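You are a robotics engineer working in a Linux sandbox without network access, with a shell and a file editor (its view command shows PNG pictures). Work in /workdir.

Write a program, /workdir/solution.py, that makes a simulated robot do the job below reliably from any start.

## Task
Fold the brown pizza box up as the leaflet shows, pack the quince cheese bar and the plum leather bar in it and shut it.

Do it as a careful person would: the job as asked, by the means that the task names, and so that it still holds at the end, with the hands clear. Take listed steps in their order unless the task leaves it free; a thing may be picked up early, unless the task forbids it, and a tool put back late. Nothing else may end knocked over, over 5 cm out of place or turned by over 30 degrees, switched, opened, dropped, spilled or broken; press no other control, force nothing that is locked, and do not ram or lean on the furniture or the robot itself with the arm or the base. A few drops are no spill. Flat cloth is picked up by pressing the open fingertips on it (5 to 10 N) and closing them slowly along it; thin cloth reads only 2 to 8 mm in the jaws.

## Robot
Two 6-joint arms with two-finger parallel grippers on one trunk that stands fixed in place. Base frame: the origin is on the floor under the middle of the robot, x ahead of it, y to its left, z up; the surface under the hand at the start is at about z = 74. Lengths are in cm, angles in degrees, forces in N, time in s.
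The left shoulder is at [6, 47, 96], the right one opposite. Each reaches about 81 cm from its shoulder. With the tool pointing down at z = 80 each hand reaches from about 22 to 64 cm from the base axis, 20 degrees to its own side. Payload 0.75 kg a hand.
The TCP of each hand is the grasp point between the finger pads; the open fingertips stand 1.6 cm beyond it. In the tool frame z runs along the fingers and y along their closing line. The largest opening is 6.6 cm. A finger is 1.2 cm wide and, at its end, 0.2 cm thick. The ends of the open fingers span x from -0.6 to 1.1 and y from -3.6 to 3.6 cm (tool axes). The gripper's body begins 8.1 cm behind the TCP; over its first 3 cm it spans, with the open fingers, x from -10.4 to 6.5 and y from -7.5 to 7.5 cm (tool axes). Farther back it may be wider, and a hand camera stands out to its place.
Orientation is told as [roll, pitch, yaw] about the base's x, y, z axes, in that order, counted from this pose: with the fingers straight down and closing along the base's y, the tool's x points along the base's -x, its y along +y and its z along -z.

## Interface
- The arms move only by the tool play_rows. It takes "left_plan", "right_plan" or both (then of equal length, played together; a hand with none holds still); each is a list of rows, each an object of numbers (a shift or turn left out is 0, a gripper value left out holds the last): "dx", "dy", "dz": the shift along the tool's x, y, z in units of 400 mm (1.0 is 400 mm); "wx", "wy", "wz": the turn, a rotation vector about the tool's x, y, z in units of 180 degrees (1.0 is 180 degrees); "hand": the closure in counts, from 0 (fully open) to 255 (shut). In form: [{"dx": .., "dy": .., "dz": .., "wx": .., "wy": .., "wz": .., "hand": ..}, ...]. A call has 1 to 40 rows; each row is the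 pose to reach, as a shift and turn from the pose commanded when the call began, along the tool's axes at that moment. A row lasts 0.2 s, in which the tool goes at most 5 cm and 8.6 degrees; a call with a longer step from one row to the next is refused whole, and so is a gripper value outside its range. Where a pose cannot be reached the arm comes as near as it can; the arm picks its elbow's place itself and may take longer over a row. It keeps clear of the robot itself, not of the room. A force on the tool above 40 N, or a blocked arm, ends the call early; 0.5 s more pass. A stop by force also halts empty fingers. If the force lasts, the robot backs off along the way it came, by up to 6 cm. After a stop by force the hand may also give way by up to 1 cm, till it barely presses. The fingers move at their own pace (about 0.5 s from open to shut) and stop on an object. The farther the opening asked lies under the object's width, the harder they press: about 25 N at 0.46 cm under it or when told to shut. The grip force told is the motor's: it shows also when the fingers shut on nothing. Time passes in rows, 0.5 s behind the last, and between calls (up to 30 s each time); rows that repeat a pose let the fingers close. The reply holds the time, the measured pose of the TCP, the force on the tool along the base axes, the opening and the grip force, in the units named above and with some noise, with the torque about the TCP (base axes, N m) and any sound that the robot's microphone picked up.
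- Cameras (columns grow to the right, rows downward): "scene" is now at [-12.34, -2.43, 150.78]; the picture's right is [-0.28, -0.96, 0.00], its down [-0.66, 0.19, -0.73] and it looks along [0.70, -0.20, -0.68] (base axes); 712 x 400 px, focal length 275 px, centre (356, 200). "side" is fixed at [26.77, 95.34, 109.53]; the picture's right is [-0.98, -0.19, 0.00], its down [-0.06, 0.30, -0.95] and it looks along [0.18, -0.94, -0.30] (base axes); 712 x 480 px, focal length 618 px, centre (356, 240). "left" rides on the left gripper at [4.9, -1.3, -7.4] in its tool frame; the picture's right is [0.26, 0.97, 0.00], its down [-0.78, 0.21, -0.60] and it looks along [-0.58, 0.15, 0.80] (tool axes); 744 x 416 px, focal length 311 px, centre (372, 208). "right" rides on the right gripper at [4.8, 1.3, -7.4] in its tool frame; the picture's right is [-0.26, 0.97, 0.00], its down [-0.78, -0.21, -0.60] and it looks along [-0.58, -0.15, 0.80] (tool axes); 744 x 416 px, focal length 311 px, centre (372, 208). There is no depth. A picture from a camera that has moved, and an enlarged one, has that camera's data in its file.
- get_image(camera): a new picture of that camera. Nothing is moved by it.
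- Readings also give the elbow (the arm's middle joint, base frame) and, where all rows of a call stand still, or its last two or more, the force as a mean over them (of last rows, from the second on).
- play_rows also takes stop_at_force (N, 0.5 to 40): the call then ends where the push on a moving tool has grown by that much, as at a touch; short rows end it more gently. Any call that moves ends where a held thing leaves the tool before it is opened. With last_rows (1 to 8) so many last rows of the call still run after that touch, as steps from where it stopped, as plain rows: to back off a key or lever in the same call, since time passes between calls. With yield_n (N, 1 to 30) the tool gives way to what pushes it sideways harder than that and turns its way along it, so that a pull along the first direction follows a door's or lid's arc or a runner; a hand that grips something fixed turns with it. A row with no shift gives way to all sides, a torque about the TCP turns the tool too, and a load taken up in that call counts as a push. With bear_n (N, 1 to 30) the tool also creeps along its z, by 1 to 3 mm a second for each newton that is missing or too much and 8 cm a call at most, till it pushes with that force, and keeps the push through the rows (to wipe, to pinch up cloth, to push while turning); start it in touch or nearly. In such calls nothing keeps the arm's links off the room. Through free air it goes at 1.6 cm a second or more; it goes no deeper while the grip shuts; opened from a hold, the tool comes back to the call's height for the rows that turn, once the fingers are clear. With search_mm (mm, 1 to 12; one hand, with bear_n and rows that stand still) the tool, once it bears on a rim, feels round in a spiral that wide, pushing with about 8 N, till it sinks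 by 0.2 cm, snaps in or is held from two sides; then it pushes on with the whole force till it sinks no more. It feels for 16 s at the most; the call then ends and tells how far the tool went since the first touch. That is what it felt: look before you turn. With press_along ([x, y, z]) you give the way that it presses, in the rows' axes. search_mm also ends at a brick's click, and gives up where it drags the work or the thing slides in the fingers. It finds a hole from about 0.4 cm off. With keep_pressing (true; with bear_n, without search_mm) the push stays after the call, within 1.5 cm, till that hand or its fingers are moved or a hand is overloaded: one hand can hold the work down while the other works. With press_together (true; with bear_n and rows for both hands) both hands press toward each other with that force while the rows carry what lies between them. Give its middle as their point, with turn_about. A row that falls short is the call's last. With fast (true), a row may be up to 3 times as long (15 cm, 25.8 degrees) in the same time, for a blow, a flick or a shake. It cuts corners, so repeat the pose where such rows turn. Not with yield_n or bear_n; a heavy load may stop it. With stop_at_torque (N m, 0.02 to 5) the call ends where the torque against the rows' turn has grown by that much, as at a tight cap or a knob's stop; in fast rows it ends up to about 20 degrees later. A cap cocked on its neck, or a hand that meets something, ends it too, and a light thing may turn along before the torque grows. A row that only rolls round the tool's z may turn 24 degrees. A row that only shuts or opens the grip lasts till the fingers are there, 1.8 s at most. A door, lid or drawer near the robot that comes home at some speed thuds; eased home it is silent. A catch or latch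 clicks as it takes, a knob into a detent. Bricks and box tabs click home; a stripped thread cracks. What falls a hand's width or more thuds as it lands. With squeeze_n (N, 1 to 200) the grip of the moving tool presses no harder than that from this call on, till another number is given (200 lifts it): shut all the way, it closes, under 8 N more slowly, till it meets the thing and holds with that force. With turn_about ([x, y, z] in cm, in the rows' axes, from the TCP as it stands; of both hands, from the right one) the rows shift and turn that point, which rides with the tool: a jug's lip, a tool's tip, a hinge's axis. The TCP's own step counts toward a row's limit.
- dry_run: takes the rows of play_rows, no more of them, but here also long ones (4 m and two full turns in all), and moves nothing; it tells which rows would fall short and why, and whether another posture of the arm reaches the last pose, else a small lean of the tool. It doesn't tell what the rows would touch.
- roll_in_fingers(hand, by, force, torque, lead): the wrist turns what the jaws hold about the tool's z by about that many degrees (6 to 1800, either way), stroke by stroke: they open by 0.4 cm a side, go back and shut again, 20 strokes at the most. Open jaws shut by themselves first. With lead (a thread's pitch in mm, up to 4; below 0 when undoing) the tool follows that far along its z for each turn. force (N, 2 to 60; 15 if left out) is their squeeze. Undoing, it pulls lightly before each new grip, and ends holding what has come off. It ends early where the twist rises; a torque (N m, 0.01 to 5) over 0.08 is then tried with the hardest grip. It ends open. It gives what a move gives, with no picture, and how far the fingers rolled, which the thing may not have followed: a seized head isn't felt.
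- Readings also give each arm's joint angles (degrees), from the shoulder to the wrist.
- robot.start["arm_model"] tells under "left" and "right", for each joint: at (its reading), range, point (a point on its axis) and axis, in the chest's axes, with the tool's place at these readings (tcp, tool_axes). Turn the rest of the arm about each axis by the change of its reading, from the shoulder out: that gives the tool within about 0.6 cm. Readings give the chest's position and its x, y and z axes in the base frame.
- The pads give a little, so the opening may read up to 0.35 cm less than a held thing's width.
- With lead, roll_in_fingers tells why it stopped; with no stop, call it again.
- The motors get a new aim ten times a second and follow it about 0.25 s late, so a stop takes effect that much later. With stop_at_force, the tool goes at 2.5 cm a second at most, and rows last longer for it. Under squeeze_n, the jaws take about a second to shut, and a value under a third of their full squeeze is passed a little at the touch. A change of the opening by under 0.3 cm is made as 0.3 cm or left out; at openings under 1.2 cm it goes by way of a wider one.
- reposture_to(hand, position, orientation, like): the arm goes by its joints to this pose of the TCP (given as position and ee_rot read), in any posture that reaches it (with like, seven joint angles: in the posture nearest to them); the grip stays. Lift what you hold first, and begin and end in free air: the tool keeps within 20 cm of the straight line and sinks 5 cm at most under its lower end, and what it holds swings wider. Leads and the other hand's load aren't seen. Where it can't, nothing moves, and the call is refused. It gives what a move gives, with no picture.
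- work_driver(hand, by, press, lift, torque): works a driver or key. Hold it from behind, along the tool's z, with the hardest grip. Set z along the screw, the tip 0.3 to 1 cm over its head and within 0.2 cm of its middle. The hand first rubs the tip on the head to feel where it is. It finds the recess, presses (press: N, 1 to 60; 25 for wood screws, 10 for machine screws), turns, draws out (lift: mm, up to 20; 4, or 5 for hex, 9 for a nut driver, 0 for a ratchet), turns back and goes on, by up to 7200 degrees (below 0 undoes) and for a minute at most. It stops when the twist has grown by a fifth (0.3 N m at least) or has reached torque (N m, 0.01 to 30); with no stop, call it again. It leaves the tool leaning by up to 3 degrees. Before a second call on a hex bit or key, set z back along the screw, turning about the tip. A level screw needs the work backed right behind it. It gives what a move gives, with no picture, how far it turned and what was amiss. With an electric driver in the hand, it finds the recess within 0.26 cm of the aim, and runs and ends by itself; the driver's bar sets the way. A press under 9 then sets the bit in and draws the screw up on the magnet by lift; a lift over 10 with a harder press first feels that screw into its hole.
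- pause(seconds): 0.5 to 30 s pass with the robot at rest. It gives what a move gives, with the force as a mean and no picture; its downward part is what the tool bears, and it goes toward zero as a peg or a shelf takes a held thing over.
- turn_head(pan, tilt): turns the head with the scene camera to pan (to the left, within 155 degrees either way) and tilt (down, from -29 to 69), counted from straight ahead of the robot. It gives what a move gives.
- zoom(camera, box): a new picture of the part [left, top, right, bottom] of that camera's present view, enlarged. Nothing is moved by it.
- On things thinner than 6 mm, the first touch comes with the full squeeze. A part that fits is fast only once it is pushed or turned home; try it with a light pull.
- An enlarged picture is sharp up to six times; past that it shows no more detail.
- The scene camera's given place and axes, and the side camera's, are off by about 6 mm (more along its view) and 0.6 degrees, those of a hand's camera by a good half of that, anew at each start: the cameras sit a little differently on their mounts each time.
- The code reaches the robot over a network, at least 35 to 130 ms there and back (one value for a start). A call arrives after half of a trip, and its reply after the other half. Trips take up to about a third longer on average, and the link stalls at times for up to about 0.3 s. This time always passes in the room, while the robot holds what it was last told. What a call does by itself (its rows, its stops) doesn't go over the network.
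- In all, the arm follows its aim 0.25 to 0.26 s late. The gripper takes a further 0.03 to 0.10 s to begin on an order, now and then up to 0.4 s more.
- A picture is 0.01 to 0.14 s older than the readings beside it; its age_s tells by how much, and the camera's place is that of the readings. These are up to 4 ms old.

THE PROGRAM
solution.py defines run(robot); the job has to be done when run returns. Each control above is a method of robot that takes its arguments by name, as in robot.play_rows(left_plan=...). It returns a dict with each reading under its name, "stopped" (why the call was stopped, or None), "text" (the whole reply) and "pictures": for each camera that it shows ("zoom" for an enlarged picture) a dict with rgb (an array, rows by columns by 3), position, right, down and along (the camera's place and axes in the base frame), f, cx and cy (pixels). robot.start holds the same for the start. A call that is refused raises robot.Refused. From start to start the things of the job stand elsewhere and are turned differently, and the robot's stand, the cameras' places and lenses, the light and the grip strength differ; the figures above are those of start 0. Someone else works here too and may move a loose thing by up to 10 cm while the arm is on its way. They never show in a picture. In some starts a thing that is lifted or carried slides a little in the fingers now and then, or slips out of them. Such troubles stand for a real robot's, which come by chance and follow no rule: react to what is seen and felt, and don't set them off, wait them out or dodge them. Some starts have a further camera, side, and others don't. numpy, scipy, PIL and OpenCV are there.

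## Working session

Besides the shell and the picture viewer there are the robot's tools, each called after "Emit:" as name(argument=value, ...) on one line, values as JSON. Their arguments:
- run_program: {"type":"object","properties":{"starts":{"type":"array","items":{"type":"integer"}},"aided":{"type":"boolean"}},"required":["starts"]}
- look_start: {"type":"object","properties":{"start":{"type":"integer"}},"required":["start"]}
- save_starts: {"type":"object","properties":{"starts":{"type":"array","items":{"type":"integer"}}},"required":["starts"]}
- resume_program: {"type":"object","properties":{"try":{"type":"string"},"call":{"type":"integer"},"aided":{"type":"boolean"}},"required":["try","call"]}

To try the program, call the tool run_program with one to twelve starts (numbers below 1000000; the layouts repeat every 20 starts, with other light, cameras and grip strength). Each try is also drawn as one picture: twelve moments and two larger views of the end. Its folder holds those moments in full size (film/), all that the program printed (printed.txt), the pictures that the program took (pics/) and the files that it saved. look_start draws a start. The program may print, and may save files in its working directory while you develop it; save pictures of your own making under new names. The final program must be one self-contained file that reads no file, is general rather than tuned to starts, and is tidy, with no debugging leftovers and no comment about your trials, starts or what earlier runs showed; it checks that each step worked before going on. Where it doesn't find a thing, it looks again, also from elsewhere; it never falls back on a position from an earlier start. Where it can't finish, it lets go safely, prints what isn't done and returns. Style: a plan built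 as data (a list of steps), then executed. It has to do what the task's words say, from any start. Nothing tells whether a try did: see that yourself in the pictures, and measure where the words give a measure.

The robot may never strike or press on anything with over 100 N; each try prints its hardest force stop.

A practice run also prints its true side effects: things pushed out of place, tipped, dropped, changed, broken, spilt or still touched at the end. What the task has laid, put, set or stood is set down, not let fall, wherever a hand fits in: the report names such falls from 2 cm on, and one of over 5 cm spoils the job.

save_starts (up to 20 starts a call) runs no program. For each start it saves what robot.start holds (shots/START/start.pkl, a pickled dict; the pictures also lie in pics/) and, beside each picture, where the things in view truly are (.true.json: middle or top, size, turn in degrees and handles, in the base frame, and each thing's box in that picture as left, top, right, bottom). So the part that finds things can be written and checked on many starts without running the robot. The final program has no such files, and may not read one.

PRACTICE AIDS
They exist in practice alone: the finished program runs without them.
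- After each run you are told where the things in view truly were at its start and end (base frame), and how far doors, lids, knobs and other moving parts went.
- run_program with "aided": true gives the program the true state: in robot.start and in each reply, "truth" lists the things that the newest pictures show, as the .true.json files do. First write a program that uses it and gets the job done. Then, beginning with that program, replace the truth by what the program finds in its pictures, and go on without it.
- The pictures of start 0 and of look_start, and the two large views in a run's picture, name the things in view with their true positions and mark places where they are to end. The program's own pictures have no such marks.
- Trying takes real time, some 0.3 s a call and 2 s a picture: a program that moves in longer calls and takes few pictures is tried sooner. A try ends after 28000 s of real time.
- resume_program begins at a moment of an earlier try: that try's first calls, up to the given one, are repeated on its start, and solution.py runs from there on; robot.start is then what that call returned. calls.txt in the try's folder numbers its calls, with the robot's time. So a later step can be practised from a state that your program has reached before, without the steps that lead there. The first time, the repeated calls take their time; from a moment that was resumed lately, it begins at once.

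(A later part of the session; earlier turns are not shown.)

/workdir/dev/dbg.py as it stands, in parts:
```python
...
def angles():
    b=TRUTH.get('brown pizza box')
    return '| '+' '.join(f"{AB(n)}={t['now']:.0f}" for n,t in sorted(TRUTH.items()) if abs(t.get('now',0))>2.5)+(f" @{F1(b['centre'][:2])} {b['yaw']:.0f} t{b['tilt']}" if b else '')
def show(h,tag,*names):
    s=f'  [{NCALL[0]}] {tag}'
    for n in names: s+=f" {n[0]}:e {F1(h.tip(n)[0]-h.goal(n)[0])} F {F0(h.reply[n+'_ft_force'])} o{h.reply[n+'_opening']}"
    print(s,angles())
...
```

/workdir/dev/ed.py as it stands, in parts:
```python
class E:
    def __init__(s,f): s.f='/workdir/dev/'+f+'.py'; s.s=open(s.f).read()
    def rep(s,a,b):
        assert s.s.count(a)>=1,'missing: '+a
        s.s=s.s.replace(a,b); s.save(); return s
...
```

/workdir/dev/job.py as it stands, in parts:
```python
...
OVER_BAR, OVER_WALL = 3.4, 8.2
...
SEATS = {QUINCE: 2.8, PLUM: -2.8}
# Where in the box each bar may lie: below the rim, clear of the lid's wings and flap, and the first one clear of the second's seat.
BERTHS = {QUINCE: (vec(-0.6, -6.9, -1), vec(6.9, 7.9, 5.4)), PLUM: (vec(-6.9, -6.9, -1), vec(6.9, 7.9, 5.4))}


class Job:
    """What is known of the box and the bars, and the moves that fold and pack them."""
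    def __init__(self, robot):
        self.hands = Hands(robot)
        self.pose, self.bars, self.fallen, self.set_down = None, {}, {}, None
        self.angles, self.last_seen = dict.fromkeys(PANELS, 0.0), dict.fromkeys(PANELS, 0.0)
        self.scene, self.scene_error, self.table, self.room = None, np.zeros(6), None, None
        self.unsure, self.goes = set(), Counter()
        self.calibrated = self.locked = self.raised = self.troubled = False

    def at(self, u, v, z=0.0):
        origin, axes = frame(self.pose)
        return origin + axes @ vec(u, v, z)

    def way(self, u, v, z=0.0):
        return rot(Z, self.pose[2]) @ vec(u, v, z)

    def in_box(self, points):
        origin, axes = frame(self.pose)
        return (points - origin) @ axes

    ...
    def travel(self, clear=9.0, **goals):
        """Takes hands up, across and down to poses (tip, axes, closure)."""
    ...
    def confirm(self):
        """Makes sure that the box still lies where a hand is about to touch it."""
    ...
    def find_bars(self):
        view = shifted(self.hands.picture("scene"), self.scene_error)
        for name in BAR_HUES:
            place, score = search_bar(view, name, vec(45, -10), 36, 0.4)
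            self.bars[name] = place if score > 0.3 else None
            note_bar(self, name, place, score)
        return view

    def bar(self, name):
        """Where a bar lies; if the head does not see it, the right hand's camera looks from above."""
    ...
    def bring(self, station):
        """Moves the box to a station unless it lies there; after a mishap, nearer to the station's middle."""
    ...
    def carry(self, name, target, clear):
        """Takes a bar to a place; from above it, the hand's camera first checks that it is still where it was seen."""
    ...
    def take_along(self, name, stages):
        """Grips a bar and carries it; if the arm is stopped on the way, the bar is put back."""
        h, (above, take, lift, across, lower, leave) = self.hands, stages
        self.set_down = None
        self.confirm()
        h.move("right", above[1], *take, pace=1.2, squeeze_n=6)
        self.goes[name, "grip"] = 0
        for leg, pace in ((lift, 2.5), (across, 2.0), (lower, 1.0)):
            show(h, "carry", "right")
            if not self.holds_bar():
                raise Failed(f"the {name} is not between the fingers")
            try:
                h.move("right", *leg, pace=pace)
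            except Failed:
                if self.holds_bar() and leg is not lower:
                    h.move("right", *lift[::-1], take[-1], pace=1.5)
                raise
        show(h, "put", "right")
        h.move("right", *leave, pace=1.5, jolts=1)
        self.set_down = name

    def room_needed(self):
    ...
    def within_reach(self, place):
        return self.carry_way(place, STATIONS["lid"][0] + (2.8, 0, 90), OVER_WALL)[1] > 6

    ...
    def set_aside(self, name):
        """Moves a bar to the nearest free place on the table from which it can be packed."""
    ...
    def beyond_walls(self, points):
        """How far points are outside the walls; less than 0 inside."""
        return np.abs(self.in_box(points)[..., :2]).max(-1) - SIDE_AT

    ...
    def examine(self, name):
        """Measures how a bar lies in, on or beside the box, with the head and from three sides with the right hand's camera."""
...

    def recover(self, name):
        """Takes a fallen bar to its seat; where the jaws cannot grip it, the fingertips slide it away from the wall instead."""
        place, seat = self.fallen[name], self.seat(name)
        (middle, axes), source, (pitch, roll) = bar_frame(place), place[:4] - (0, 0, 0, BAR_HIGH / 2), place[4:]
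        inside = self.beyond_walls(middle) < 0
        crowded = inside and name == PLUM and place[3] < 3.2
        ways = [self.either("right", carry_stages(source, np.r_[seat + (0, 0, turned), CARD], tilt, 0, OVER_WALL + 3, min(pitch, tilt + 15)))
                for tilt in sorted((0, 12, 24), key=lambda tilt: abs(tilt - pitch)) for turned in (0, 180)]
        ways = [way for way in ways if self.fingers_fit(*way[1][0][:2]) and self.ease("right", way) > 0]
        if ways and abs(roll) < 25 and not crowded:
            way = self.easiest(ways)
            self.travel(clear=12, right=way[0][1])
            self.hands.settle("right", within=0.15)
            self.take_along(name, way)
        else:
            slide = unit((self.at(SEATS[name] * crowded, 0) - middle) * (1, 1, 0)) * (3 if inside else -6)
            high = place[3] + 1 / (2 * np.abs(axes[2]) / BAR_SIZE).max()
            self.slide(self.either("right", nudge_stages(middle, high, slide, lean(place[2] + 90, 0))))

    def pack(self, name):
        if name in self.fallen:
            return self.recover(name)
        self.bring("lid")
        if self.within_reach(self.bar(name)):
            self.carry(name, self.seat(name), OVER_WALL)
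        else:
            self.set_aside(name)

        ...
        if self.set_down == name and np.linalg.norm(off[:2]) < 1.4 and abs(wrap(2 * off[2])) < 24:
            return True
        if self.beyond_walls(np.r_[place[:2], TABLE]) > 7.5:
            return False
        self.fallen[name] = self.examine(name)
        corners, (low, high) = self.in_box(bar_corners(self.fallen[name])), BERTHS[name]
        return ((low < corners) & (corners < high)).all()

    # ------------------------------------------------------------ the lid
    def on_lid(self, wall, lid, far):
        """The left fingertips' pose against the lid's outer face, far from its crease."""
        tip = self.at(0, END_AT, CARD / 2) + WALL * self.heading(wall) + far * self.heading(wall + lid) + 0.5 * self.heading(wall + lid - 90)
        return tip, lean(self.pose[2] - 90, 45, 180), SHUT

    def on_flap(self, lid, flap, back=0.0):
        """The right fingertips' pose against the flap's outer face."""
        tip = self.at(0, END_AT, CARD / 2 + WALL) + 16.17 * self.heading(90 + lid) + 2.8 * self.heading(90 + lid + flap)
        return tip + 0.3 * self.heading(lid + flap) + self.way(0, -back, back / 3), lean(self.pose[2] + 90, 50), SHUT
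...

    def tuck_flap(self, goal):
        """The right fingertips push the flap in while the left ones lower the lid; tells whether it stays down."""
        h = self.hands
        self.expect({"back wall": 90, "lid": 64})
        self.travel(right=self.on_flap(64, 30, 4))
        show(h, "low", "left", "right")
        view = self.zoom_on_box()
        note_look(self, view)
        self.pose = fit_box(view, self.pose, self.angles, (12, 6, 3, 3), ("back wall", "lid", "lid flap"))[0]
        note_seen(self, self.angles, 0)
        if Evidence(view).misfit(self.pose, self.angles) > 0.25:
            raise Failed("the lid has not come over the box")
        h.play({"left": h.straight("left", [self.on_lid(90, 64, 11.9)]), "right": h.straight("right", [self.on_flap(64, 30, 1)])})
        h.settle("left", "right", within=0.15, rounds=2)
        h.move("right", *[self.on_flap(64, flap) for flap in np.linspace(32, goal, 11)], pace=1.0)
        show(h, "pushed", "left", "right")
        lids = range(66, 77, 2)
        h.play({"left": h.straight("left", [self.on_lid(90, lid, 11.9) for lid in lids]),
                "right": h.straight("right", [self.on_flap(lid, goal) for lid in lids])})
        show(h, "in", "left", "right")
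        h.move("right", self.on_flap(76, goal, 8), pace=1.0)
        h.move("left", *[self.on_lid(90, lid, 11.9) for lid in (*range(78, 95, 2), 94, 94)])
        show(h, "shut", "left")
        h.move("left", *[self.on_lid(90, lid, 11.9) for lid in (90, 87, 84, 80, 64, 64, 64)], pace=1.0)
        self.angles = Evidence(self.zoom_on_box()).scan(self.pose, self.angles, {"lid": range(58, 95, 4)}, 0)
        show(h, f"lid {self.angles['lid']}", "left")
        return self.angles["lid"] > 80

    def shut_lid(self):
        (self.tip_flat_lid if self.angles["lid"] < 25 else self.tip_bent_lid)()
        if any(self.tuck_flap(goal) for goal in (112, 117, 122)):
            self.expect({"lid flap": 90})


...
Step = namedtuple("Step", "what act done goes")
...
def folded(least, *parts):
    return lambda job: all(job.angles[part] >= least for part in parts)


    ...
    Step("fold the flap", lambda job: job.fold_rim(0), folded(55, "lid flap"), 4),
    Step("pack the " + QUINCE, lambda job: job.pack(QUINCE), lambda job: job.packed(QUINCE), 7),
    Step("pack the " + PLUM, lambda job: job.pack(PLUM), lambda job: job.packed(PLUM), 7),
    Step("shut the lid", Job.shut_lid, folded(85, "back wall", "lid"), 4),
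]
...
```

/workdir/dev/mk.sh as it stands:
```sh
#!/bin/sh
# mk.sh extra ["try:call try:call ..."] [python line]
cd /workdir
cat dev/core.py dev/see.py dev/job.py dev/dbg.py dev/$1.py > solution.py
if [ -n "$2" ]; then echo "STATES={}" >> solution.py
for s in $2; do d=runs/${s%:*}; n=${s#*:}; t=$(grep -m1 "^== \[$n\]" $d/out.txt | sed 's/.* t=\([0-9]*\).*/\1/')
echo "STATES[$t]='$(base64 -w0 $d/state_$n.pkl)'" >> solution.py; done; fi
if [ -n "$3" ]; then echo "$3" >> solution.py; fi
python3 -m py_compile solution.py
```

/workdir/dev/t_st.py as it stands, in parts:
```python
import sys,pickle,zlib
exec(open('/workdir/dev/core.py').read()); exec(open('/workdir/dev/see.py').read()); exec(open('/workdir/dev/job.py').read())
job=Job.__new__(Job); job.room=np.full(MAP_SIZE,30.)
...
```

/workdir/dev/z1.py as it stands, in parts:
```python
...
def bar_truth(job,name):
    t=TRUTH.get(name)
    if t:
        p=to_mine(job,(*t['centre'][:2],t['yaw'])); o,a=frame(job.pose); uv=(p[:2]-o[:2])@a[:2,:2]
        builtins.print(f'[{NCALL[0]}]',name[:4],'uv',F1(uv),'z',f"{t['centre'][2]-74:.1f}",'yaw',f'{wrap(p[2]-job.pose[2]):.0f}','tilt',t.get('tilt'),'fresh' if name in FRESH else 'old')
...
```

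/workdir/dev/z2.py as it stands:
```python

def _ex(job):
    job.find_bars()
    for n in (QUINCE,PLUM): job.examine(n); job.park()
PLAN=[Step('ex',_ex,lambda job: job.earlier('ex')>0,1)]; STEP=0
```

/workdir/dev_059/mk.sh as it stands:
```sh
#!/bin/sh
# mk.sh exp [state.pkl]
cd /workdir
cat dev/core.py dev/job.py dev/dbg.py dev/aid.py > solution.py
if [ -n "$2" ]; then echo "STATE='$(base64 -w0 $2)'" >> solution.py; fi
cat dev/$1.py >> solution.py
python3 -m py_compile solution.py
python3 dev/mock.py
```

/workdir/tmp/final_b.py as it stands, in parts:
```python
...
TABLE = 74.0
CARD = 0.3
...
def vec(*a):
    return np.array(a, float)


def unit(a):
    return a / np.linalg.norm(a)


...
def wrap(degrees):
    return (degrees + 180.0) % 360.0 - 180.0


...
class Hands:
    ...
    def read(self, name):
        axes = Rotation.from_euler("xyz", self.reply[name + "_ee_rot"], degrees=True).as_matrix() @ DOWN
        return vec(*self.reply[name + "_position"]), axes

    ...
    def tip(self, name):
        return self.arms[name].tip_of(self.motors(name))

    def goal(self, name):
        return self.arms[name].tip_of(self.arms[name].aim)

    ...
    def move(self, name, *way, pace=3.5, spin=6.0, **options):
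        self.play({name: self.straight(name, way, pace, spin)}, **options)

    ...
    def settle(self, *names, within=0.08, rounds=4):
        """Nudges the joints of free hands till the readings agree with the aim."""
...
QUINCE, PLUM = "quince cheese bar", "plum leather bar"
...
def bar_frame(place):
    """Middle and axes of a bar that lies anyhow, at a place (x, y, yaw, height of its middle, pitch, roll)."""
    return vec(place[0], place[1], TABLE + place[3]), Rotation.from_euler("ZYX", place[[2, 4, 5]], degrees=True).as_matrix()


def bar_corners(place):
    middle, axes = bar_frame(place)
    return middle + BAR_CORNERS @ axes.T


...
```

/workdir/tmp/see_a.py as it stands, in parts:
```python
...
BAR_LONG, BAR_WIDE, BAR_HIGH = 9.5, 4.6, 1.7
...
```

```bash
cd /workdir && sed -n 170,242p dev/see.py; cat dev/dbg.py | cut -c1-260; for s in 60 62 64 65 67 70 73 74 76 77 78 79; do echo "== $s"; tail -4 runs/092_start$s/out.txt | cut -c1-300 | grep -v 'The box'; done
```

```text
        points = rim_points(placement, FLUTED) + axes[:, :, 2] * (CARD / 2 - 0.02)
        rays, pixels = points - view["position"], project(view, points)
        depth = rays @ view["along"]
        facing = -np.einsum("nij,nj,ni->n", axes, RIM_OUT[FLUTED], rays) / depth
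        shown = np.flatnonzero((facing > 0.2) & in_view(view, points))
        shown = shown[depth_of_card(view, placement, pixels[shown]) > depth[shown] - 0.3]
        dark = sample(self.lines, pixels[None, shown])[0] if len(shown) else 0.0
        pixel = (frame(pose)[0] - view["position"]) @ view["along"] / view["f"]
        return pixel ** 2 * float(np.vdot(self.card, self.cover(placement))) + 0.6 * ((dark - 0.2) * np.minimum(facing[shown], 0.8)).sum()

    def locate(self, pose, angles, turns):
        """The pose, turned by one of these angles and shifted anywhere nearby, that best covers the card."""
        card, best = cv2.copyMakeBorder(self.card[::4, ::4], *[30] * 4, cv2.BORDER_CONSTANT), (-np.inf, pose)
        middle = np.r_[pose[:2], TABLE]
        pixels_per_cm = (project(self.view, middle + np.array([X, Y])) - project(self.view, middle)).T
        for yaw in turns:
            turned = pose + (0, 0, yaw)
            score = cv2.matchTemplate(card, self.cover(placements(turned, angles))[::4, ::4].astype(np.float32), cv2.TM_CCORR)
            i, j = np.unravel_index(score.argmax(), score.shape)
            if score[i, j] > best[0]:
                best = score[i, j], turned + np.r_[np.linalg.solve(pixels_per_cm, 4 * vec(j - 30, i - 30)), 0]
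        return best[1]

    def scan(self, pose, angles, choices, pull=0.004):
        """The best of the choices of angles for some panels; a slight pull keeps them where they were if the picture does not tell."""
        tries = [dict(zip(choices, values)) for values in product(*choices.values())]
        return {**angles, **max(tries, key=lambda t: self.score(pose, {**angles, **t}) - pull * sum(abs(t[p] - angles[p]) for p in t))}

    def misfit(self, pose, angles):
        """The share of the box's shape in which the picture shows table."""
        return (self.card[self.cover(placements(pose, angles)) > 0] < -0.5).mean()


def fit_box(view, pose, angles, reaches, loose=()):
    """The pose and the loose panels' angles that fit the outline best, and how many of its points agree."""
    x, _, count = fit_outline(view, pose, angles, [1e-3] * 6, (2, 2, 4), reaches, loose)
    return pose + x[6:9], {**angles, **{part: angles[part] + a for part, a in zip(loose, x[9:])}}, count


def measure_from(evidence, pose, angles, unsure, turns):
    """The box's pose and angles, sought from a guess, and how many points of its outline agree; unsure panels are sought at any angle."""
    view = evidence.view
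    parts = [part for part in PANELS if part in unsure]
    bent = [part for part in PANELS if part in unsure or abs(angles[part]) > 3]

    def span(part, step):
        return np.r_[angles[part], np.arange(*RANGES[part.split()[-1]], step)]

    pose = fit_box(view, evidence.locate(pose, angles, turns), angles, (16, 8, 4), bent)[0]
    evidence.dim_foot(pose)
    for chain in CHAINS:
        if unsure.issuperset(chain):
            angles = evidence.scan(pose, angles, {part: span(part, 22.0) for part in chain})
    for _ in range(2):
        for part in parts:
            angles = evidence.scan(pose, angles, {part: span(part, 2.0)})
        pose = fit_box(view, pose, angles, (6, 3, 3), bent)[0]
    for part in bent:
        angles = evidence.scan(pose, angles, {part: angles[part] + np.arange(-8, 8.1, 1.0)}, 0.004 if part in unsure else 0.06)
    return fit_box(view, pose, angles, (3, 3), bent)


def measure_box(view, pose, guesses, unsure, turns):
    """The box's pose and angles in a picture, from the best of some guesses at its angles, and the misfit."""
    evidence = Evidence(view)
    found = [measure_from(evidence, pose, guess, unsure, turns) for guess in guesses]
    pose, angles, count = max(found, key=lambda result: evidence.score(*result[:2]))
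    return pose, angles, evidence.misfit(pose, angles) if count > 40 else 1.0


def apart(a, b):
    """How far two poses differ, in cm at the box's rim."""
    return np.linalg.norm((a - b)[:2]) + abs(wrap(a[2] - b[2])) / 5


import pickle, base64, sys
np.set_printoptions(precision=2, suppress=True, linewidth=200)
F0=lambda a:','.join(f'{x:.0f}' for x in a)
F1=lambda a:','.join(f'{x:.1f}' for x in a)
F2=lambda a:','.join(f'{x:.2f}' for x in a)
import builtins
def print(*a,**k):
    if MOCK: return builtins.print(*a,**k)
    with open('out.txt','a') as f: builtins.print(*a,file=f,**k)
    if str(a[0]).startswith(('Could','Not done','ALL','The box','STOP')): builtins.print(f'[{NCALL[0]}]',' '.join(map(str,a))[:130])
TRUTH={}; NCALL=[0]; MOCK=False; LOG=[]; FRESH=set()
def _nm(n): return n.replace('brown pizza box ','').replace('left ','near ').replace('right ','far ')
def _truth(r):
    if 'truth' in r: TRUTH.update({_nm(t['name']):t for t in r['truth']}); FRESH.clear(); FRESH.update(_nm(t['name']) for t in r['truth'])
_call=Hands.call
def call(s,control,**k):
    r=_call(s,control,**k); NCALL[0]+=1; _truth(r)
    extra=[l for l in r['text'].split('\n') if l.strip() and not l.startswith(('stop','time_s','left_','right_','chest','head','left joints','right joints'))]
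    if control in('play_rows','pause','reposture_to') and (extra or r['stopped']): print(f'  [{NCALL[0]}] TEXT',str(r['stopped'])[:50 if 'left the' in str(r['stopped']) else 100],*[e[:200] for e in extra])
    if control=='play_rows' and r['stopped'] and 'left the' not in r['stopped']: show(s,'at stop',*[n for n in PARK if n+'_plan' in k])
    return r
Hands.call=call
AB=lambda n:''.join(w[0] for w in n.split()).upper().replace('FS','FaS')
def angles():
    b=TRUTH.get('brown pizza box')
    return '| '+' '.join(f"{AB(n)}={t['now']:.0f}" for n,t in sorted(TRUTH.items()) if abs(t.get('now',0))>2.5)+(f" @{F1(b['centre'][:2])} {b['yaw']:.0f} t{b['tilt']}" if b else '')
def show(h,tag,*names):
    s=f'  [{NCALL[0]}] {tag}'
    for n in names: s+=f" {n[0]}:e {F1(h.tip(n)[0]-h.goal(n)[0])} F {F0(h.reply[n+'_ft_force'])} o{h.reply[n+'_opening']}"
    print(s,angles())
def true_pose():
    M={'brown pizza box':(0,0),'back wall':(0,11.57),'front wall':(0,-11.57),'inner wall':(0,-18.02),'near back ear':(-11.05,11.26),'near front ear':(-11.05,-11.26),'far back ear':(11.05,11.26),'far front ear':(11.05,-11.26),'near side':(-11.06,0),'far side':(
    T=TRUTH; n=[k for k in M if k in FRESH and T[k]['centre'][2]<74.25]; b=T['brown pizza box']
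    if len(n)<3:
        if 'lid' in FRESH and T['lid']['centre'][2]<80: d=np.subtract(T['lid']['centre'],b['centre']); return vec(*b['centre'][:2],np.degrees(np.arctan2(-d[0],d[1])))
        return vec(*b['centre'][:2],b['yaw'])
    a=np.array([complex(*M[k]) for k in n]); b=np.array([complex(*T[k]['centre'][:2]) for k in n])
    r=((b-b.mean())*(a-a.mean()).conj()).sum(); r/=abs(r); c=b.mean()-r*a.mean()
    return vec(c.real,c.imag,np.degrees(np.angle(r)))
def to_mine(job,p):
    a,b=job.gauge
    return vec(*(b[:2]+rot(Z,b[2]-a[2])[:2,:2]@(vec(*p[:2])-a[:2])),p[2]+b[2]-a[2])
def strip(o):
    if isinstance(o,dict) and not isinstance(o,Counter): return {k:(np.zeros(v.shape[:2]+(0,)) if k=='rgb' else strip(v)) for k,v in o.items()}
    if isinstance(o,(list,tuple)): return type(o)(strip(v) for v in o)
    return o
def log(kind,job,**more):
    LOG.append(strip(dict(kind=kind,n=NCALL[0],pose=job.pose,angles=dict(job.angles),unsure=set(job.unsure),truth=(to_mine(job,true_pose()),{p:TRUTH[p]['now'] for p in PANELS if p in TRUTH and 'now' in TRUTH[p]},set(FRESH)) if TRUTH and hasattr(job,'gauge') el
    if not MOCK: pickle.dump(LOG,open('log.pkl','wb'))
def mark(job,step):
    print(f'== [{NCALL[0]}] {step.what} t={job.hands.reply["time_s"]:.0f}',angles())
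    st=dict(arms={n:strip(vars(a)) for n,a in job.hands.arms.items()},job=strip({k:v for k,v in vars(job).items() if k!='hands'}),n=NCALL[0],step=K[0])
    for k in('table','room'):
        if st['job'][k] is not None: st['job'][k]=st['job'][k].astype(np.float16 if k=='room' else bool)
    import zlib
    if not MOCK: open(f'state_{NCALL[0]}.pkl','wb').write(zlib.compress(pickle.dumps(st)))
    if step.what.startswith(STOP): print('STOP'); raise SystemExit
def note(job,name):
    if NOTES and not MOCK: log('hand',job,view=job.hands.picture(name),name=name)
def note_look(job,view): log('look',job,view=view)
def note_seen(job,ang,misfit):
    s=' '.join(f"{AB(p)}={ang[p]:.0f}"+(f"({TRUTH[p]['now']:.0f})" if p in TRUTH and abs(TRUTH[p].get('now',0)-ang[p])>2.5 else '') for p in PANELS if p in job.unsure or (abs(TRUTH.get(p,{}).get('now',ang[p])-ang[p])>2.5))
    print(f'  [{NCALL[0]}] look',F1(job.pose),'err',F1(job.pose-to_mine(job,true_pose())) if TRUTH else '',f'mis {misfit:.3f}',s)
def note_confirm(job,view,here,stayed,there,moved):
    log('confirm',job,view=view)
    if apart(here,job.pose)>.4 or apart(there,job.pose)>.6 or stayed<60: print(f'  [{NCALL[0]}] confirm',F1(here-job.pose),stayed,F1(there-job.pose),moved)
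def note_sight(job,name,x,count,spread): print('   ',name[0],count,F1(x[:6]),F2(np.sqrt(np.diag(spread))))
def note_fit(job,sights,mounts,misses):
    if TRUTH: job.gauge=(true_pose(),job.pose)
    print('  cal',len(sights),'pose',job.pose,true_pose() if TRUTH else '','rms',np.sqrt((misses**2).mean(0)),*[F1(a.offset) for a in job.hands.arms.values()]); log('cal',job,sights=sights,mounts=mounts)
def note_bar(job,name,place,score):
    t=TRUTH.get(name); print('  bar',name[0],F1(place),f'{score:.2f}','true',F1(to_mine(job,(*t['centre'][:2],(t['yaw'])%180-90))) if t and hasattr(job,'gauge') else '')
K=[-1]
_co=carry_out
def carry_out(job,step): K[0]+=1; return _co(job,step)
STOP=('-',); NOTES=False
_run=run
def run(robot):
    global Job,PLAN
    _truth(robot.start)
    try:
        if 'STATES' not in globals(): return _run(robot)
        STATE=STATES[min(STATES,key=lambda t:abs(t-robot.start['time_s']))]
        import zlib
        st=pickle.loads(zlib.decompress(base64.b64decode(STATE))); robot.start.setdefault('pictures',{}).update({n:st['arms'][n]['mount'] for n in PARK}); job=Job(robot); vars(job).update(st['job']); NCALL[0]=st['n']
        if job.room is not None: job.room=job.room.astype(np.float32)
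        for n,a in job.hands.arms.items(): vars(a).update(st['arms'][n])
        if "last_seen" not in st["job"]: job.last_seen=dict(job.angles)
        st['step']=globals().get('STEP',st['step']); K[0]=st['step']-1
        for step in PLAN[st['step']:]:
            if not carry_out(job,step): print('Not done',step.what); return
        print('ALL DONE',angles())
    except SystemExit: pass
def note_lie(job,name,views,middle,place,misfit):
    t=TRUTH.get(name); tr=None
    if t and hasattr(job,'gauge'): p=to_mine(job,(*t['centre'][:2],t['yaw']+90)); tr=np.r_[p,t['centre'][2]-74,t.get('tilt',0)]
    builtins.print(f'[{NCALL[0]}] lie',name[:4],len(views),F1(place),f'{misfit:.3f}','true',F1(tr) if tr is not None else '')
    if not MOCK: pickle.dump(dict(name=name,views=views,middle=middle,true=tr,pose=job.pose),open(f'lie_{NCALL[0]}.pkl','wb'))
== 60
  [598] shut l:e 0.1,-0.0,0.1 F -6,10,6 o0.0 | BW=88 FBE=92 FFE=90 FLW=93 FaS=89 FW=90 IW=96 L=91 LF=89 NBE=92 NFE=90 NLW=92 NS=89 WT=83 @34.5,-12.6 4 t0
  [600] lid 94 l:e -0.1,0.0,-0.3 F 7,-13,-7 o0.0 | BW=88 FBE=92 FFE=90 FLW=93 FaS=89 FW=90 IW=96 L=92 LF=88 NBE=92 NFE=90 NLW=92 NS=89 WT=83 @34.5,-12.6 4 t0
  [602] look 34.8,-12.1,4.5 err 0.0,0.2,-0.3 mis 0.000 WT=80(83) IW=108(96) BW=89 L=94 LF=90 FFE=97(90) NS=93(89) NFE=97(90)
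== 62
  [610] shut l:e 0.1,-0.0,0.2 F -8,14,6 o0.0 | BW=89 FBE=91 FFE=90 FLW=91 FaS=89 FW=90 IW=101 L=91 LF=89 NBE=92 NFE=90 NLW=90 NS=89 WT=78 @36.4,-12.2 5 t0
  [612] lid 90 l:e -0.1,0.0,-0.3 F 11,-17,-7 o0.0 | BW=88 FBE=91 FFE=90 FLW=91 FaS=89 FW=90 IW=101 L=92 LF=88 NBE=92 NFE=90 NLW=90 NS=89 WT=78 @36.4,-12.2 5 t0
  [614] look 35.9,-12.2,4.8 err 0.0,0.3,4.7 mis 0.000 IW=109(101) BW=89 L=90 LF=77(88) FFE=97(90) NS=93(89) NFE=100(90)
== 64
  [731] shut l:e 0.0,-0.0,0.4 F -8,14,5 o0.0 | BW=88 FBE=91 FFE=90 FLW=88 FaS=89 FW=90 IW=95 L=91 LF=89 NBE=91 NFE=90 NLW=92 NS=89 WT=84 @36.6,-12.6 5 t0
  [733] lid 90 l:e 0.1,0.0,-0.0 F 10,-17,-8 o0.0 | BW=88 FBE=91 FFE=90 FLW=88 FaS=89 FW=90 IW=95 L=92 LF=88 NBE=91 NFE=90 NLW=92 NS=89 WT=84 @36.6,-12.6 5 t0
  [735] look 35.9,-12.4,5.3 err -0.0,0.2,-0.0 mis 0.001 WT=71(84) IW=111(95) BW=88 L=89 LF=90 FFE=100(90) NS=94(89) NFE=97(90)
== 65
  [650] shut l:e 0.2,-0.1,0.2 F -10,16,5 o0.0 | BW=89 FBE=91 FFE=90 FLW=93 FaS=89 FW=90 IW=96 L=91 LF=89 NBE=92 NFE=90 NLW=95 NS=89 WT=84 @35.0,-13.1 2 t0
  [652] lid 90 l:e 0.0,0.0,-0.1 F 8,-15,-6 o0.0 | BW=89 FBE=91 FFE=90 FLW=93 FaS=89 FW=90 IW=96 L=91 LF=89 NBE=92 NFE=90 NLW=95 NS=89 WT=84 @35.0,-13.1 2 t0
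  [654] look 35.2,-13.0,2.8 err 0.0,0.2,0.3 mis 0.000 WT=90(84) IW=102(96) BW=89 L=92 LF=90 NS=94(89) NFE=95(90)
== 67
  [560] shut l:e 0.1,-0.2,0.2 F -7,10,6 o0.04 | BW=88 FBE=92 FFE=90 FLW=93 FaS=89 FW=90 IW=97 L=91 LF=89 NBE=92 NFE=90 NLW=94 NS=89 WT=82 @35.8,-12.2 4 t0
  [562] lid 94 l:e 0.1,-0.1,-0.0 F 12,-19,-7 o0.04 | BW=88 FBE=92 FFE=90 FLW=93 FaS=89 FW=90 IW=97 L=91 LF=88 NBE=92 NFE=90 NLW=94 NS=89 WT=82 @35.8,-12.2 4 t0
  [564] look 35.3,-12.6,3.2 err 0.1,0.0,0.1 mis 0.000 IW=106(97) BW=89 L=94(91) LF=90 FFE=98(90) NS=93(89) NFE=98(90)
== 70
  [634] shut l:e 0.1,-0.1,0.5 F -4,6,5 o0.0 | BW=88 FBE=92 FFE=90 FLW=94 FaS=89 FW=90 IW=97 L=90 LF=90 NBE=90 NFE=90 NLW=96 NS=89 WT=82 @35.1,-12.4 3 t0
  [636] lid 90 l:e -0.0,-0.0,0.1 F 10,-17,-7 o0.0 | BW=88 FBE=92 FFE=90 FLW=94 FaS=89 FW=90 IW=97 L=90 LF=89 NBE=90 NFE=90 NLW=96 NS=89 WT=82 @35.1,-12.4 3 t0
  [638] look 35.3,-12.7,2.7 err 0.1,0.2,-0.4 mis 0.000 IW=102(97) BW=88 L=90 LF=88 FFE=99(90) NS=93(89) NFE=99(90)
== 73
  [609] shut l:e 0.1,-0.1,0.3 F -7,14,6 o0.0 | BW=89 FBE=92 FFE=90 FLW=95 FaS=89 FW=90 IW=96 L=91 LF=89 NBE=92 NFE=90 NLW=93 NS=89 WT=83 @34.7,-13.0 4 t0
  [611] lid 94 l:e -0.2,-0.1,-0.1 F 7,-12,-7 o0.0 | BW=89 FBE=92 FFE=90 FLW=95 FaS=89 FW=90 IW=96 L=91 LF=89 NBE=92 NFE=90 NLW=93 NS=89 WT=83 @34.7,-13.0 4 t0
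  [613] look 35.2,-12.4,4.7 err 0.0,0.1,3.8 mis 0.000 WT=79(83) IW=101(96) BW=89 L=89 LF=90 FFE=101(90) NS=93(89) NFE=99(90)
== 74
  [643] shut l:e 0.1,0.1,-0.1 F -8,12,6 o0.0 | BW=89 FBE=91 FFE=90 FLW=94 FaS=89 FW=90 IW=96 L=91 LF=89 NBE=92 NFE=90 NLW=97 NS=89 WT=83 @35.2,-12.2 4 t0
  [645] lid 90 l:e 0.0,0.2,-0.4 F 11,-16,-7 o0.0 | BW=88 FBE=91 FFE=90 FLW=94 FaS=89 FW=90 IW=96 L=92 LF=88 NBE=92 NFE=90 NLW=97 NS=89 WT=83 @35.2,-12.2 4 t0
  [647] look 35.2,-12.5,3.8 err -0.0,0.1,0.5 mis 0.000 IW=108(96) BW=89 L=90 LF=90 FFE=95(90) NS=93(89) NFE=98(90)
== 76
  [655] shut l:e 0.2,-0.1,0.3 F -5,10,5 o0.0 | BW=89 FBE=91 FFE=90 FLW=94 FaS=89 FW=90 IW=97 L=91 LF=89 NBE=91 NFE=90 NLW=96 NS=89 WT=83 @35.3,-13.1 3 t0
  [657] lid 94 l:e -0.0,-0.0,-0.1 F 11,-18,-6 o0.0 | BW=88 FBE=91 FFE=90 FLW=94 FaS=89 FW=90 IW=97 L=92 LF=88 NBE=91 NFE=90 NLW=96 NS=89 WT=83 @35.3,-13.1 3 t0
  [659] look 35.5,-13.0,4.0 err -0.0,0.2,0.3 mis 0.000 WT=80(83) IW=106(97) BW=89 L=94 LF=90 FFE=93(90) NS=94(89) NFE=97(90)
== 77
  [622] shut l:e 0.3,-0.1,0.1 F -10,16,5 o0.0 | BW=88 FBE=91 FFE=90 FLW=94 FaS=89 FW=90 IW=96 L=92 LF=88 NBE=91 NFE=90 NLW=92 NS=89 WT=83 @35.5,-12.7 3 t0
  [624] lid 94 l:e 0.0,-0.1,0.1 F 12,-19,-8 o0.0 | BW=88 FBE=91 FFE=90 FLW=94 FaS=89 FW=90 IW=96 L=92 LF=88 NBE=91 NFE=90 NLW=92 NS=89 WT=83 @35.5,-12.7 3 t0
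  [626] look 35.9,-12.3,3.8 err 0.0,0.1,0.5 mis 0.000 IW=101(96) BW=88 L=90 LF=90 FFE=99(90) NS=92(89) NFE=99(90)
== 78
  [648] shut l:e 0.2,-0.1,0.2 F -6,11,6 o0.0 | BW=89 FBE=91 FFE=90 FLW=93 FaS=89 FW=90 IW=96 L=90 LF=90 NBE=92 NFE=90 NLW=92 NS=89 WT=83 @35.5,-13.1 4 t0
  [650] lid 94 l:e -0.0,-0.1,-0.3 F 10,-18,-7 o0.0 | BW=88 FBE=91 FFE=90 FLW=93 FaS=89 FW=90 IW=96 L=89 LF=90 NBE=92 NFE=90 NLW=92 NS=89 WT=83 @35.5,-13.1 4 t0
  [652] look 35.3,-12.9,4.2 err 0.0,0.1,0.2 mis 0.000 WT=94(83) IW=101(96) BW=88 L=90 LF=93(90) NFE=93(90)
== 79
  [720] shut l:e 0.1,-0.1,0.3 F -8,14,6 o0.0 | BW=89 FBE=91 FFE=90 FLW=92 FaS=89 FW=90 IW=96 L=91 LF=89 NBE=91 NFE=90 NLW=93 NS=89 WT=83 @35.9,-12.6 6 t0
  [722] lid 90 l:e -0.0,-0.0,0.0 F 11,-19,-7 o0.0 | BW=88 FBE=91 FFE=90 FLW=92 FaS=89 FW=90 IW=96 L=91 LF=89 NBE=91 NFE=90 NLW=93 NS=89 WT=83 @35.9,-12.6 6 t0
  [724] look 35.7,-13.0,5.1 err 0.1,0.2,-0.1 mis 0.000 WT=46(83) IW=101(96) BW=88 L=90 LF=90 FFE=93(90) NS=94(89)
```

```bash
cd /workdir && grep -H "\] shut l:e" runs/09[3-9]_*/out.txt runs/10*_*/out.txt 2>/dev/null | sed 's/ FBE.* L=/ L=/; s/ NBE.*//' | cut -c6-140; sed -n '/^class Hands/,$p' dev/core.py | sed -n 1,175p
```

```text
093_start78/out.txt:  [648] shut l:e 0.0,-0.2,0.4 F -6,10,6 o0.0 | BW=90 L=92 LF=88
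094_start108/out.txt:  [669] shut l:e 0.1,-0.2,0.4 F -8,11,8 o0.0 | BW=90 L=92 LF=88
094_start115/out.txt:  [703] shut l:e 0.0,-0.1,0.6 F -8,12,7 o0.0 | BW=90 L=92 LF=88
095_start101/out.txt:  [825] shut l:e 0.1,-0.2,0.4 F -5,7,6 o0.02 | BW=90 L=92 LF=88
100_start77/out.txt:  [691] shut l:e 0.0,-0.2,0.5 F -7,11,6 o0.0 | BW=90 L=93 LF=87
102_start77/out.txt:  [666] shut l:e 0.0,-0.3,0.5 F -6,9,7 o0.0 | BW=90 L=92 LF=88
103_start77/out.txt:  [655] shut l:e 0.6,-1.0,2.7 F -9,13,17 o0.06 | BW=88 L=83 LF=94
103_start77/out.txt:  [666] shut l:e 0.6,-0.8,2.7 F -6,10,16 o0.06 | BW=88 L=83 LF=94
103_start77/out.txt:  [676] shut l:e 0.5,-1.1,2.6 F -9,15,16 o0.06 | BW=88 L=83 LF=94
103_start77/out.txt:  [697] shut l:e 0.8,-1.0,4.5 F -11,19,24 o0.0 | BW=90 L=72 LF=96
103_start77/out.txt:  [707] shut l:e 0.9,-1.1,4.7 F -11,19,21 o0.0 | BW=90 L=72 LF=96
103_start77/out.txt:  [736] shut l:e 0.5,-0.6,2.8 F -6,10,14 o0.0 | BW=88 L=83 LF=94
104_start77/out.txt:  [685] shut l:e 0.1,0.1,-0.1 F -9,14,4 o0.0 | BW=73 L=3 LF=91
104_start77/out.txt:  [696] shut l:e -0.0,-0.1,0.1 F -7,12,4 o0.0 | BW=76 FBE=91 FFE=90 FLW=95 FaS=90 FW=90 IW=96 LF=75
104_start77/out.txt:  [707] shut l:e -0.0,-0.1,0.2 F -9,14,6 o0.0 | BW=75 FBE=91 FFE=90 FLW=95 FaS=90 FW=90 IW=96 LF=75
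104_start77/out.txt:  [742] shut l:e -0.0,-0.2,0.5 F -5,8,6 o0.0 | BW=89 L=94 LF=86
105_start77/out.txt:  [711] shut l:e 0.0,-0.1,0.5 F -9,12,9 o0.0 | BW=89 L=94 LF=86
106_start77/out.txt:  [682] shut l:e 0.1,-0.2,0.5 F -7,13,7 o0.0 | BW=89 L=93 LF=87
107_start77/out.txt:  [742] shut l:e -0.0,-0.2,0.5 F -5,9,8 o0.0 | BW=89 L=93 LF=87
108_start77/out.txt:  [702] shut l:e 0.4,0.0,0.5 F -9,13,8 o0.0 | BW=89 L=94 LF=86
class Hands:
    """Moves the fingertips through true poses: a way is a list of (tip, axes, closure), with a push if they bear on something."""

    def __init__(self, robot):
        self.robot, self.reply, self.clicks = robot, robot.start, 0
        self.arms = {name: Arm(name) for name in ("left", "right")}
        for name, arm in self.arms.items():
            self.resume(name)
            view, (tcp, axes) = robot.start["pictures"][name], self.read(name)
            arm.mount = arm.camera = placed(view, axes.T @ (view["position"] - tcp), axes.T @ axes_of(view))

    def call(self, control, **arguments):
        reply = getattr(self.robot, control)(**arguments)
        if "left_position" in reply:
            self.reply = reply
        self.clicks += reply["text"].count("click")
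        return reply

    def read(self, name):
        axes = Rotation.from_euler("xyz", self.reply[name + "_ee_rot"], degrees=True).as_matrix() @ DOWN
        return vec(*self.reply[name + "_position"]), axes

    def opening(self, name):
        return self.reply[name + "_opening"]

    def force(self, name):
        return np.linalg.norm(self.reply[name + "_ft_force"])

    def motors(self, name):
        told = np.delete(self.reply[name + "_joint angles"], 2)
        q = self.arms[name].inverse(*self.read(name), told)
        return told if q is None or np.abs(q - told).max() > 3 else q

    def tip(self, name):
        return self.arms[name].tip_of(self.motors(name))

    def goal(self, name):
        return self.arms[name].tip_of(self.arms[name].aim)

    def resume(self, name):
        self.arms[name].restart(self.read(name), self.motors(name))
        self.arms[name].lost = True

    def command(self, name, tcp, axes, like):
        """Commands a pose outright, whatever a stop has made of the last command."""
        angles = Rotation.from_matrix(axes @ DOWN.T).as_euler("xyz", degrees=True)
        reply = self.call("reposture_to", hand=name, position=tcp.tolist(), orientation=angles.tolist(),
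                          like=np.insert(like, 2, 0).tolist())
        if reply["stopped"]:
            for other in self.arms:
                self.resume(other)
            raise Failed(reply["stopped"])
        self.arms[name].sent, self.arms[name].lost = (tcp, axes), False

    def bear_again(self, name):
        """A stop of one hand takes the command from the other, too: this puts it back, with its push."""
        arm = self.arms[name]
        push = arm.push
        self.command(name, *arm.order(arm.aim, FREE), self.motors(name))
        if push.any():
            self.move(name, self.goal(name) + (None, push))

    def reposture(self, name, tip, axes):
        arm = self.arms[name]
        q = arm.motors_at(tip, axes)
        self.command(name, *arm.forward(q), q)
        arm.restart(arm.sent, self.motors(name))

    def straight(self, name, way, pace=3.5, spin=6.0):
        """Motor angles, row by row, for straight moves of the tip."""
        arm, (tip0, axes0), rows = self.arms[name], self.goal(name), []
        q, push0 = arm.aim, arm.push
        for tip, axes, closure, *push in way:
            axes, push = axes0 if axes is None else axes, push[0] if push else FREE
            swing = rotvec(axes0.T @ axes)
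            n = int(np.ceil(max(1, np.linalg.norm(tip - tip0) / pace, np.linalg.norm(swing) / spin,
                                np.linalg.norm((push - push0)[:3]) / 4) - 1e-6))
            for t in np.arange(1, n + 1) / n:
                q = arm.motors_at(tip0 + (tip - tip0) * t, axes0 @ turn(swing * t), q)
                rows.append((q, closure, push0 + (push - push0) * t))
            tip0, axes0, push0 = tip, axes, push
        return rows

    def curved(self, name, tip, axes, closure):
        """Motor angles, row by row, for a move by the joints through free air that sinks no lower than its ends."""
        arm, rows = self.arms[name], []
        q0, q1, floor = arm.aim, arm.motors_at(tip, axes), min(tip[2], self.goal(name)[0][2])
        arm.trim = np.zeros(6)
        poses = [arm.forward(q0 + (q1 - q0) * t) for t in np.linspace(0, 1, 9)]
        n = int(np.ceil(8 * max(max(np.linalg.norm(b[0] - a[0]) / 3.4, np.linalg.norm(rotvec(a[1].T @ b[1])) / 6.5)
                                for a, b in zip(poses, poses[1:])) + 1e-6))
        for t in np.arange(1, n + 1) / n:
            q = q0 + (q1 - q0) * t
            tcp, turned = arm.forward(q)
            raised = arm.inverse(tcp + Z * max(0.0, floor - arm.tip_of(q)[0][2]), turned, q)
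            rows.append((raised if margin(raised) > 1 else q, closure, FREE))
        return rows

    def play(self, rows, jolts=0, **options):
        """Plays rows of motor angles for one hand or both; goes on where card slips from the jaws, and after so many stops by force."""
        n = max(len(r) for r in rows.values())
        orders = {name: [self.arms[name].order(q, push) + (closure,) for q, closure, push in r + r[-1:] * (n - len(r))]
                  for name, r in rows.items()}
        while orders[next(iter(rows))]:
            orders = in_steps({name: self.arms[name].sent for name in rows}, orders)
            plans = {name + "_plan": plan_rows(self.arms[name].sent, orders[name][:40]) for name in rows}
            reply = self.call("play_rows", **plans, **options)
            slipped = re.search(r"row (\d+).*(left the tool" + "|passed its limit" * (jolts > 0) + ")", reply["stopped"] or "")
            jolts -= "passed its limit" in (reply["stopped"] or "")
            if reply["stopped"]:
                for name in self.arms.keys() - rows.keys():
                    self.bear_again(name)
            if not slipped and (reply["stopped"] or "short by" in reply["text"]):
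                for name in rows:
                    self.resume(name)
                raise Failed(reply["stopped"] or "a hand fell short of its place")
            for name in rows:
                done = int(slipped[1]) if slipped else 40
                self.arms[name].sent = orders[name][:done][-1][:2]
                if slipped:
                    self.command(name, *self.arms[name].sent, self.motors(name))
                orders[name] = orders[name][done:]

    def move(self, name, *way, pace=3.5, spin=6.0, **options):
        self.play({name: self.straight(name, way, pace, spin)}, **options)

    def swing(self, **goals):
        self.play({name: self.curved(name, *goal) for name, goal in goals.items()})

    def settle(self, *names, within=0.08, rounds=4):
        """Nudges the joints of free hands till the readings agree with the aim."""
        for _ in range(rounds):
            rows = {}
            for name in names:
                arm = self.arms[name]
                if np.linalg.norm(self.tip(name)[0] - self.goal(name)[0]) > within:
                    miss = arm.aim - self.motors(name)
                    large = np.abs(miss) > vec(0.04, 0.04, 0.05, 0.15, 0.1, 0.4)
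                    arm.trim = arm.trim + np.clip(miss, -1.5, 1.5) * large
                    arm.way = np.where(large, np.sign(miss), arm.way)
                    rows[name] = [(arm.aim, None, arm.push)]
            if not rows:
                return
            self.play(rows)

    def picture(self, camera):
        view = self.call("get_image", camera=camera)["pictures"][camera]
        return dict(self.arms[camera].view(self.motors(camera)), rgb=view["rgb"]) if camera in self.arms else view


# ---------------------------------------------------------------- cameras
def project(view, points):
    d = np.asarray(points, float) - view["position"]
    depth = np.maximum(d @ view["along"], 1e-3)
    return np.stack([view["cx"] + view["f"] * (d @ view["right"]) / depth,
                     view["cy"] + view["f"] * (d @ view["down"]) / depth], -1)


def axes_of(view):
    return np.stack([view["right"], view["down"], view["along"]], 1)


def placed(view, position, axes):
    return dict(view, position=position, right=axes[:, 0], down=axes[:, 1], along=axes[:, 2])


def mounted(mount, tcp, axes):
    return placed(mount, tcp + axes @ mount["position"], axes @ axes_of(mount))


def shifted(view, x):
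    return placed(view, view["position"] + x[:3], turn(x[3:6]) @ axes_of(view))


def sample(image, pixels):
```

```bash
cd /workdir && cp dev/job.py tmp/job_b.py && cat > tmp/e1.py <<'EOF'
import sys; sys.path.insert(0,'/workdir/dev')
from ed import E
e=E('job')
e.rep('''# Where in the box each bar may lie: below the rim, clear of the lid's wings and flap, and the first one clear of the second's seat.
BERTHS = {QUINCE: (vec(-0.6, -6.9, -1), vec(6.9, 7.9, 5.4)), PLUM: (vec(-6.9, -6.9, -1), vec(6.9, 7.9, 5.4))}
''','''# Where in the box a bar may lie: below the rim, and clear of the lid's wings and flap.
BERTH = vec(-6.9, -6.9, -1), vec(6.9, 7.9, 5.4)
''')
e.rep('''        self.pose, self.bars, self.fallen, self.set_down = None, {}, {}, None
''','''        self.pose, self.bars, self.set_down, self.inside = None, {}, set(), set()
        self.astray = self.fallen = None
''')
e.rep('''self.calibrated = self.locked = self.raised = self.troubled = False''','''self.calibrated = self.locked = self.raised = self.home = self.troubled = False''')
e.rep('''        self.set_down = None
        self.confirm()''','''        self.set_down.discard(name)
        self.confirm()''')
e.rep('''        self.set_down = name
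''','''        self.set_down.add(name)
''')
e.rep('''    def recover(self, name):
        """Takes a fallen bar to its seat; where the jaws cannot grip it, the fingertips slide it away from the wall instead."""
        place, seat = self.fallen[name], self.seat(name)
        (middle, axes), source, (pitch, roll) = bar_frame(place), place[:4] - (0, 0, 0, BAR_HIGH / 2), place[4:]
        inside = self.beyond_walls(middle) < 0
        crowded = inside and name == PLUM and place[3] < 3.2
''','''    def recover(self, name, place):
        """Takes a fallen bar to its seat; where the jaws cannot grip it, the fingertips slide it away from the wall instead."""
        (middle, axes), source, (pitch, roll) = bar_frame(place), place[:4] - (0, 0, 0, BAR_HIGH / 2), place[4:]
        seat, inside = self.seat(name), self.beyond_walls(middle) < 0
        crowded = inside and self.has_company(name) and place[3] < 3.2
''')
e.rep('''            slide = unit((self.at(SEATS[name] * crowded, 0) - middle) * (1, 1, 0)) * (3 if inside else -6)
''','''            toward = (self.at(SEATS[name] * crowded, 0) - middle) * (1, 1, 0)
            slide = unit(toward) * (np.clip(np.linalg.norm(toward), 1.8, 3) if inside else -6)
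''')
s=open('/workdir/dev/job.py').read()
a=s.index('    def pack(self, name):'); b=s.index('    # ------------------------------------------------------------ the lid\n')
s=s[:a]+'''    def pack(self):
        """One go at the bar that was last found astray."""
        name = self.astray
        if self.fallen is not None:
            return self.recover(name, self.fallen)
        self.bring("lid")
        if self.within_reach(self.bar(name)):
            self.carry(name, self.seat(name), OVER_WALL)
        else:
            self.set_aside(name)

    def has_company(self, name):
        return bool(self.inside - {name})

    def in_berth(self, name, place):
        """The first bar also has to leave room for the second."""
        corners = self.in_box(bar_corners(place))
        return ((BERTH[0] < corners) & (corners < BERTH[1])).all() and (self.has_company(name) or corners[:, 0].min() > -0.6)

    def packed(self, name):
        """A bar in or near the box is looked at closely, unless it was set down and is seen on its seat."""
        self.find_bars()
        self.astray, self.fallen, place = name, None, self.bar(name)
        off = place - self.seat(name)
        seated = name in self.set_down and np.linalg.norm(off[:2]) < 1.4 and abs(wrap(2 * off[2])) < 24
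        if not (seated and self.in_berth(name, np.r_[place, CARD + BAR_HIGH / 2, 0, 0])):
            if self.beyond_walls(np.r_[place[:2], TABLE]) > 7.5:
                return False
            self.fallen = self.examine(name)
            if not self.in_berth(name, self.fallen):
                return False
        self.inside.add(name)
        return True

'''+s[b:]
open('/workdir/dev/job.py','w').write(s)
e=E('job')
e.rep('''        h.move("left", *[self.on_lid(90, lid, 11.9) for lid in (*range(78, 95, 2), 94, 94)])
        show(h, "shut", "left")
        h.move("left", *[self.on_lid(90, lid, 11.9) for lid in (90, 87, 84, 80, 64, 64, 64)], pace=1.0)
''','''        self.press_lid()
''')
e.rep('''    def tuck_flap(self, goal):''','''    def press_lid(self):
        """The left fingertips press the lid down, and feel whether it goes all the way."""
        h = self.hands
        h.move("left", *[self.on_lid(90, lid, 11.9) for lid in (*range(78, 95, 2), 94, 94)])
        show(h, "shut", "left")
        self.home = (h.tip("left")[0] - h.goal("left")[0])[2] < 1.3
        h.move("left", *[self.on_lid(90, lid, 11.9) for lid in (90, 87, 84, 80, 64, 64, 64)], pace=1.0)

    def tuck_flap(self, goal):''')
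e.rep('''    def shut_lid(self):
        (self.tip_flat_lid''','''    def lid_down(self):
        return min(self.angles["back wall"], self.angles["lid"]) >= 85

    def shut_lid(self):
        if self.lid_down():
            self.travel(clear=13, left=self.on_lid(90, 64, 11.9))
            self.hands.settle("left", within=0.15, rounds=2)
            return self.press_lid()
        (self.tip_flat_lid''')
e.rep('''    Step("pack the " + QUINCE, lambda job: job.pack(QUINCE), lambda job: job.packed(QUINCE), 7),
    Step("pack the " + PLUM, lambda job: job.pack(PLUM), lambda job: job.packed(PLUM), 7),
    Step("shut the lid", Job.shut_lid, folded(85, "back wall", "lid"), 4),''','''    Step("pack the " + QUINCE, Job.pack, lambda job: job.packed(QUINCE), 7),
    Step("pack the " + PLUM + " beside it", Job.pack, lambda job: job.packed(PLUM) and job.packed(QUINCE), 9),
    Step("shut the lid", Job.shut_lid, lambda job: job.home and job.lid_down(), 4),''')
EOF
cat dev/ed.py; python3 tmp/e1.py && diff <(cat tmp/job_b.py) dev/job.py | grep -c '^[<>]'
cat dev/z1.py > dev/z2.py; cat >> dev/z2.py <<'EOF'
# the first look at a dropped quince lets it pass, as if it were pushed there later
_p2=Job.packed
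def packed2(s,name):
    if name==QUINCE and name in DROPPED and name not in s.inside:
        s.find_bars(); bar_truth(s,name); s.inside.add(name); s.set_down.add(name); return True
    return _p2(s,name)
Job.packed=packed2
EOF
sh dev/mk.sh z2 "092_start77:577" "DROPS={QUINCE:[(4.7,0.3,13)]}"
```

```text
class E:
    def __init__(s,f): s.f='/workdir/dev/'+f+'.py'; s.s=open(s.f).read()
    def rep(s,a,b):
        assert s.s.count(a)>=1,'missing: '+a
        s.s=s.s.replace(a,b); s.save(); return s
    def cut(s,a,b,new):
        i=s.s.index(a); j=s.s.index(b,i+1) if b else len(s.s); s.s=s.s[:i]+new+s.s[j:]; s.save(); return s
    def save(s): open(s.f,'w').write(s.s)
82
```

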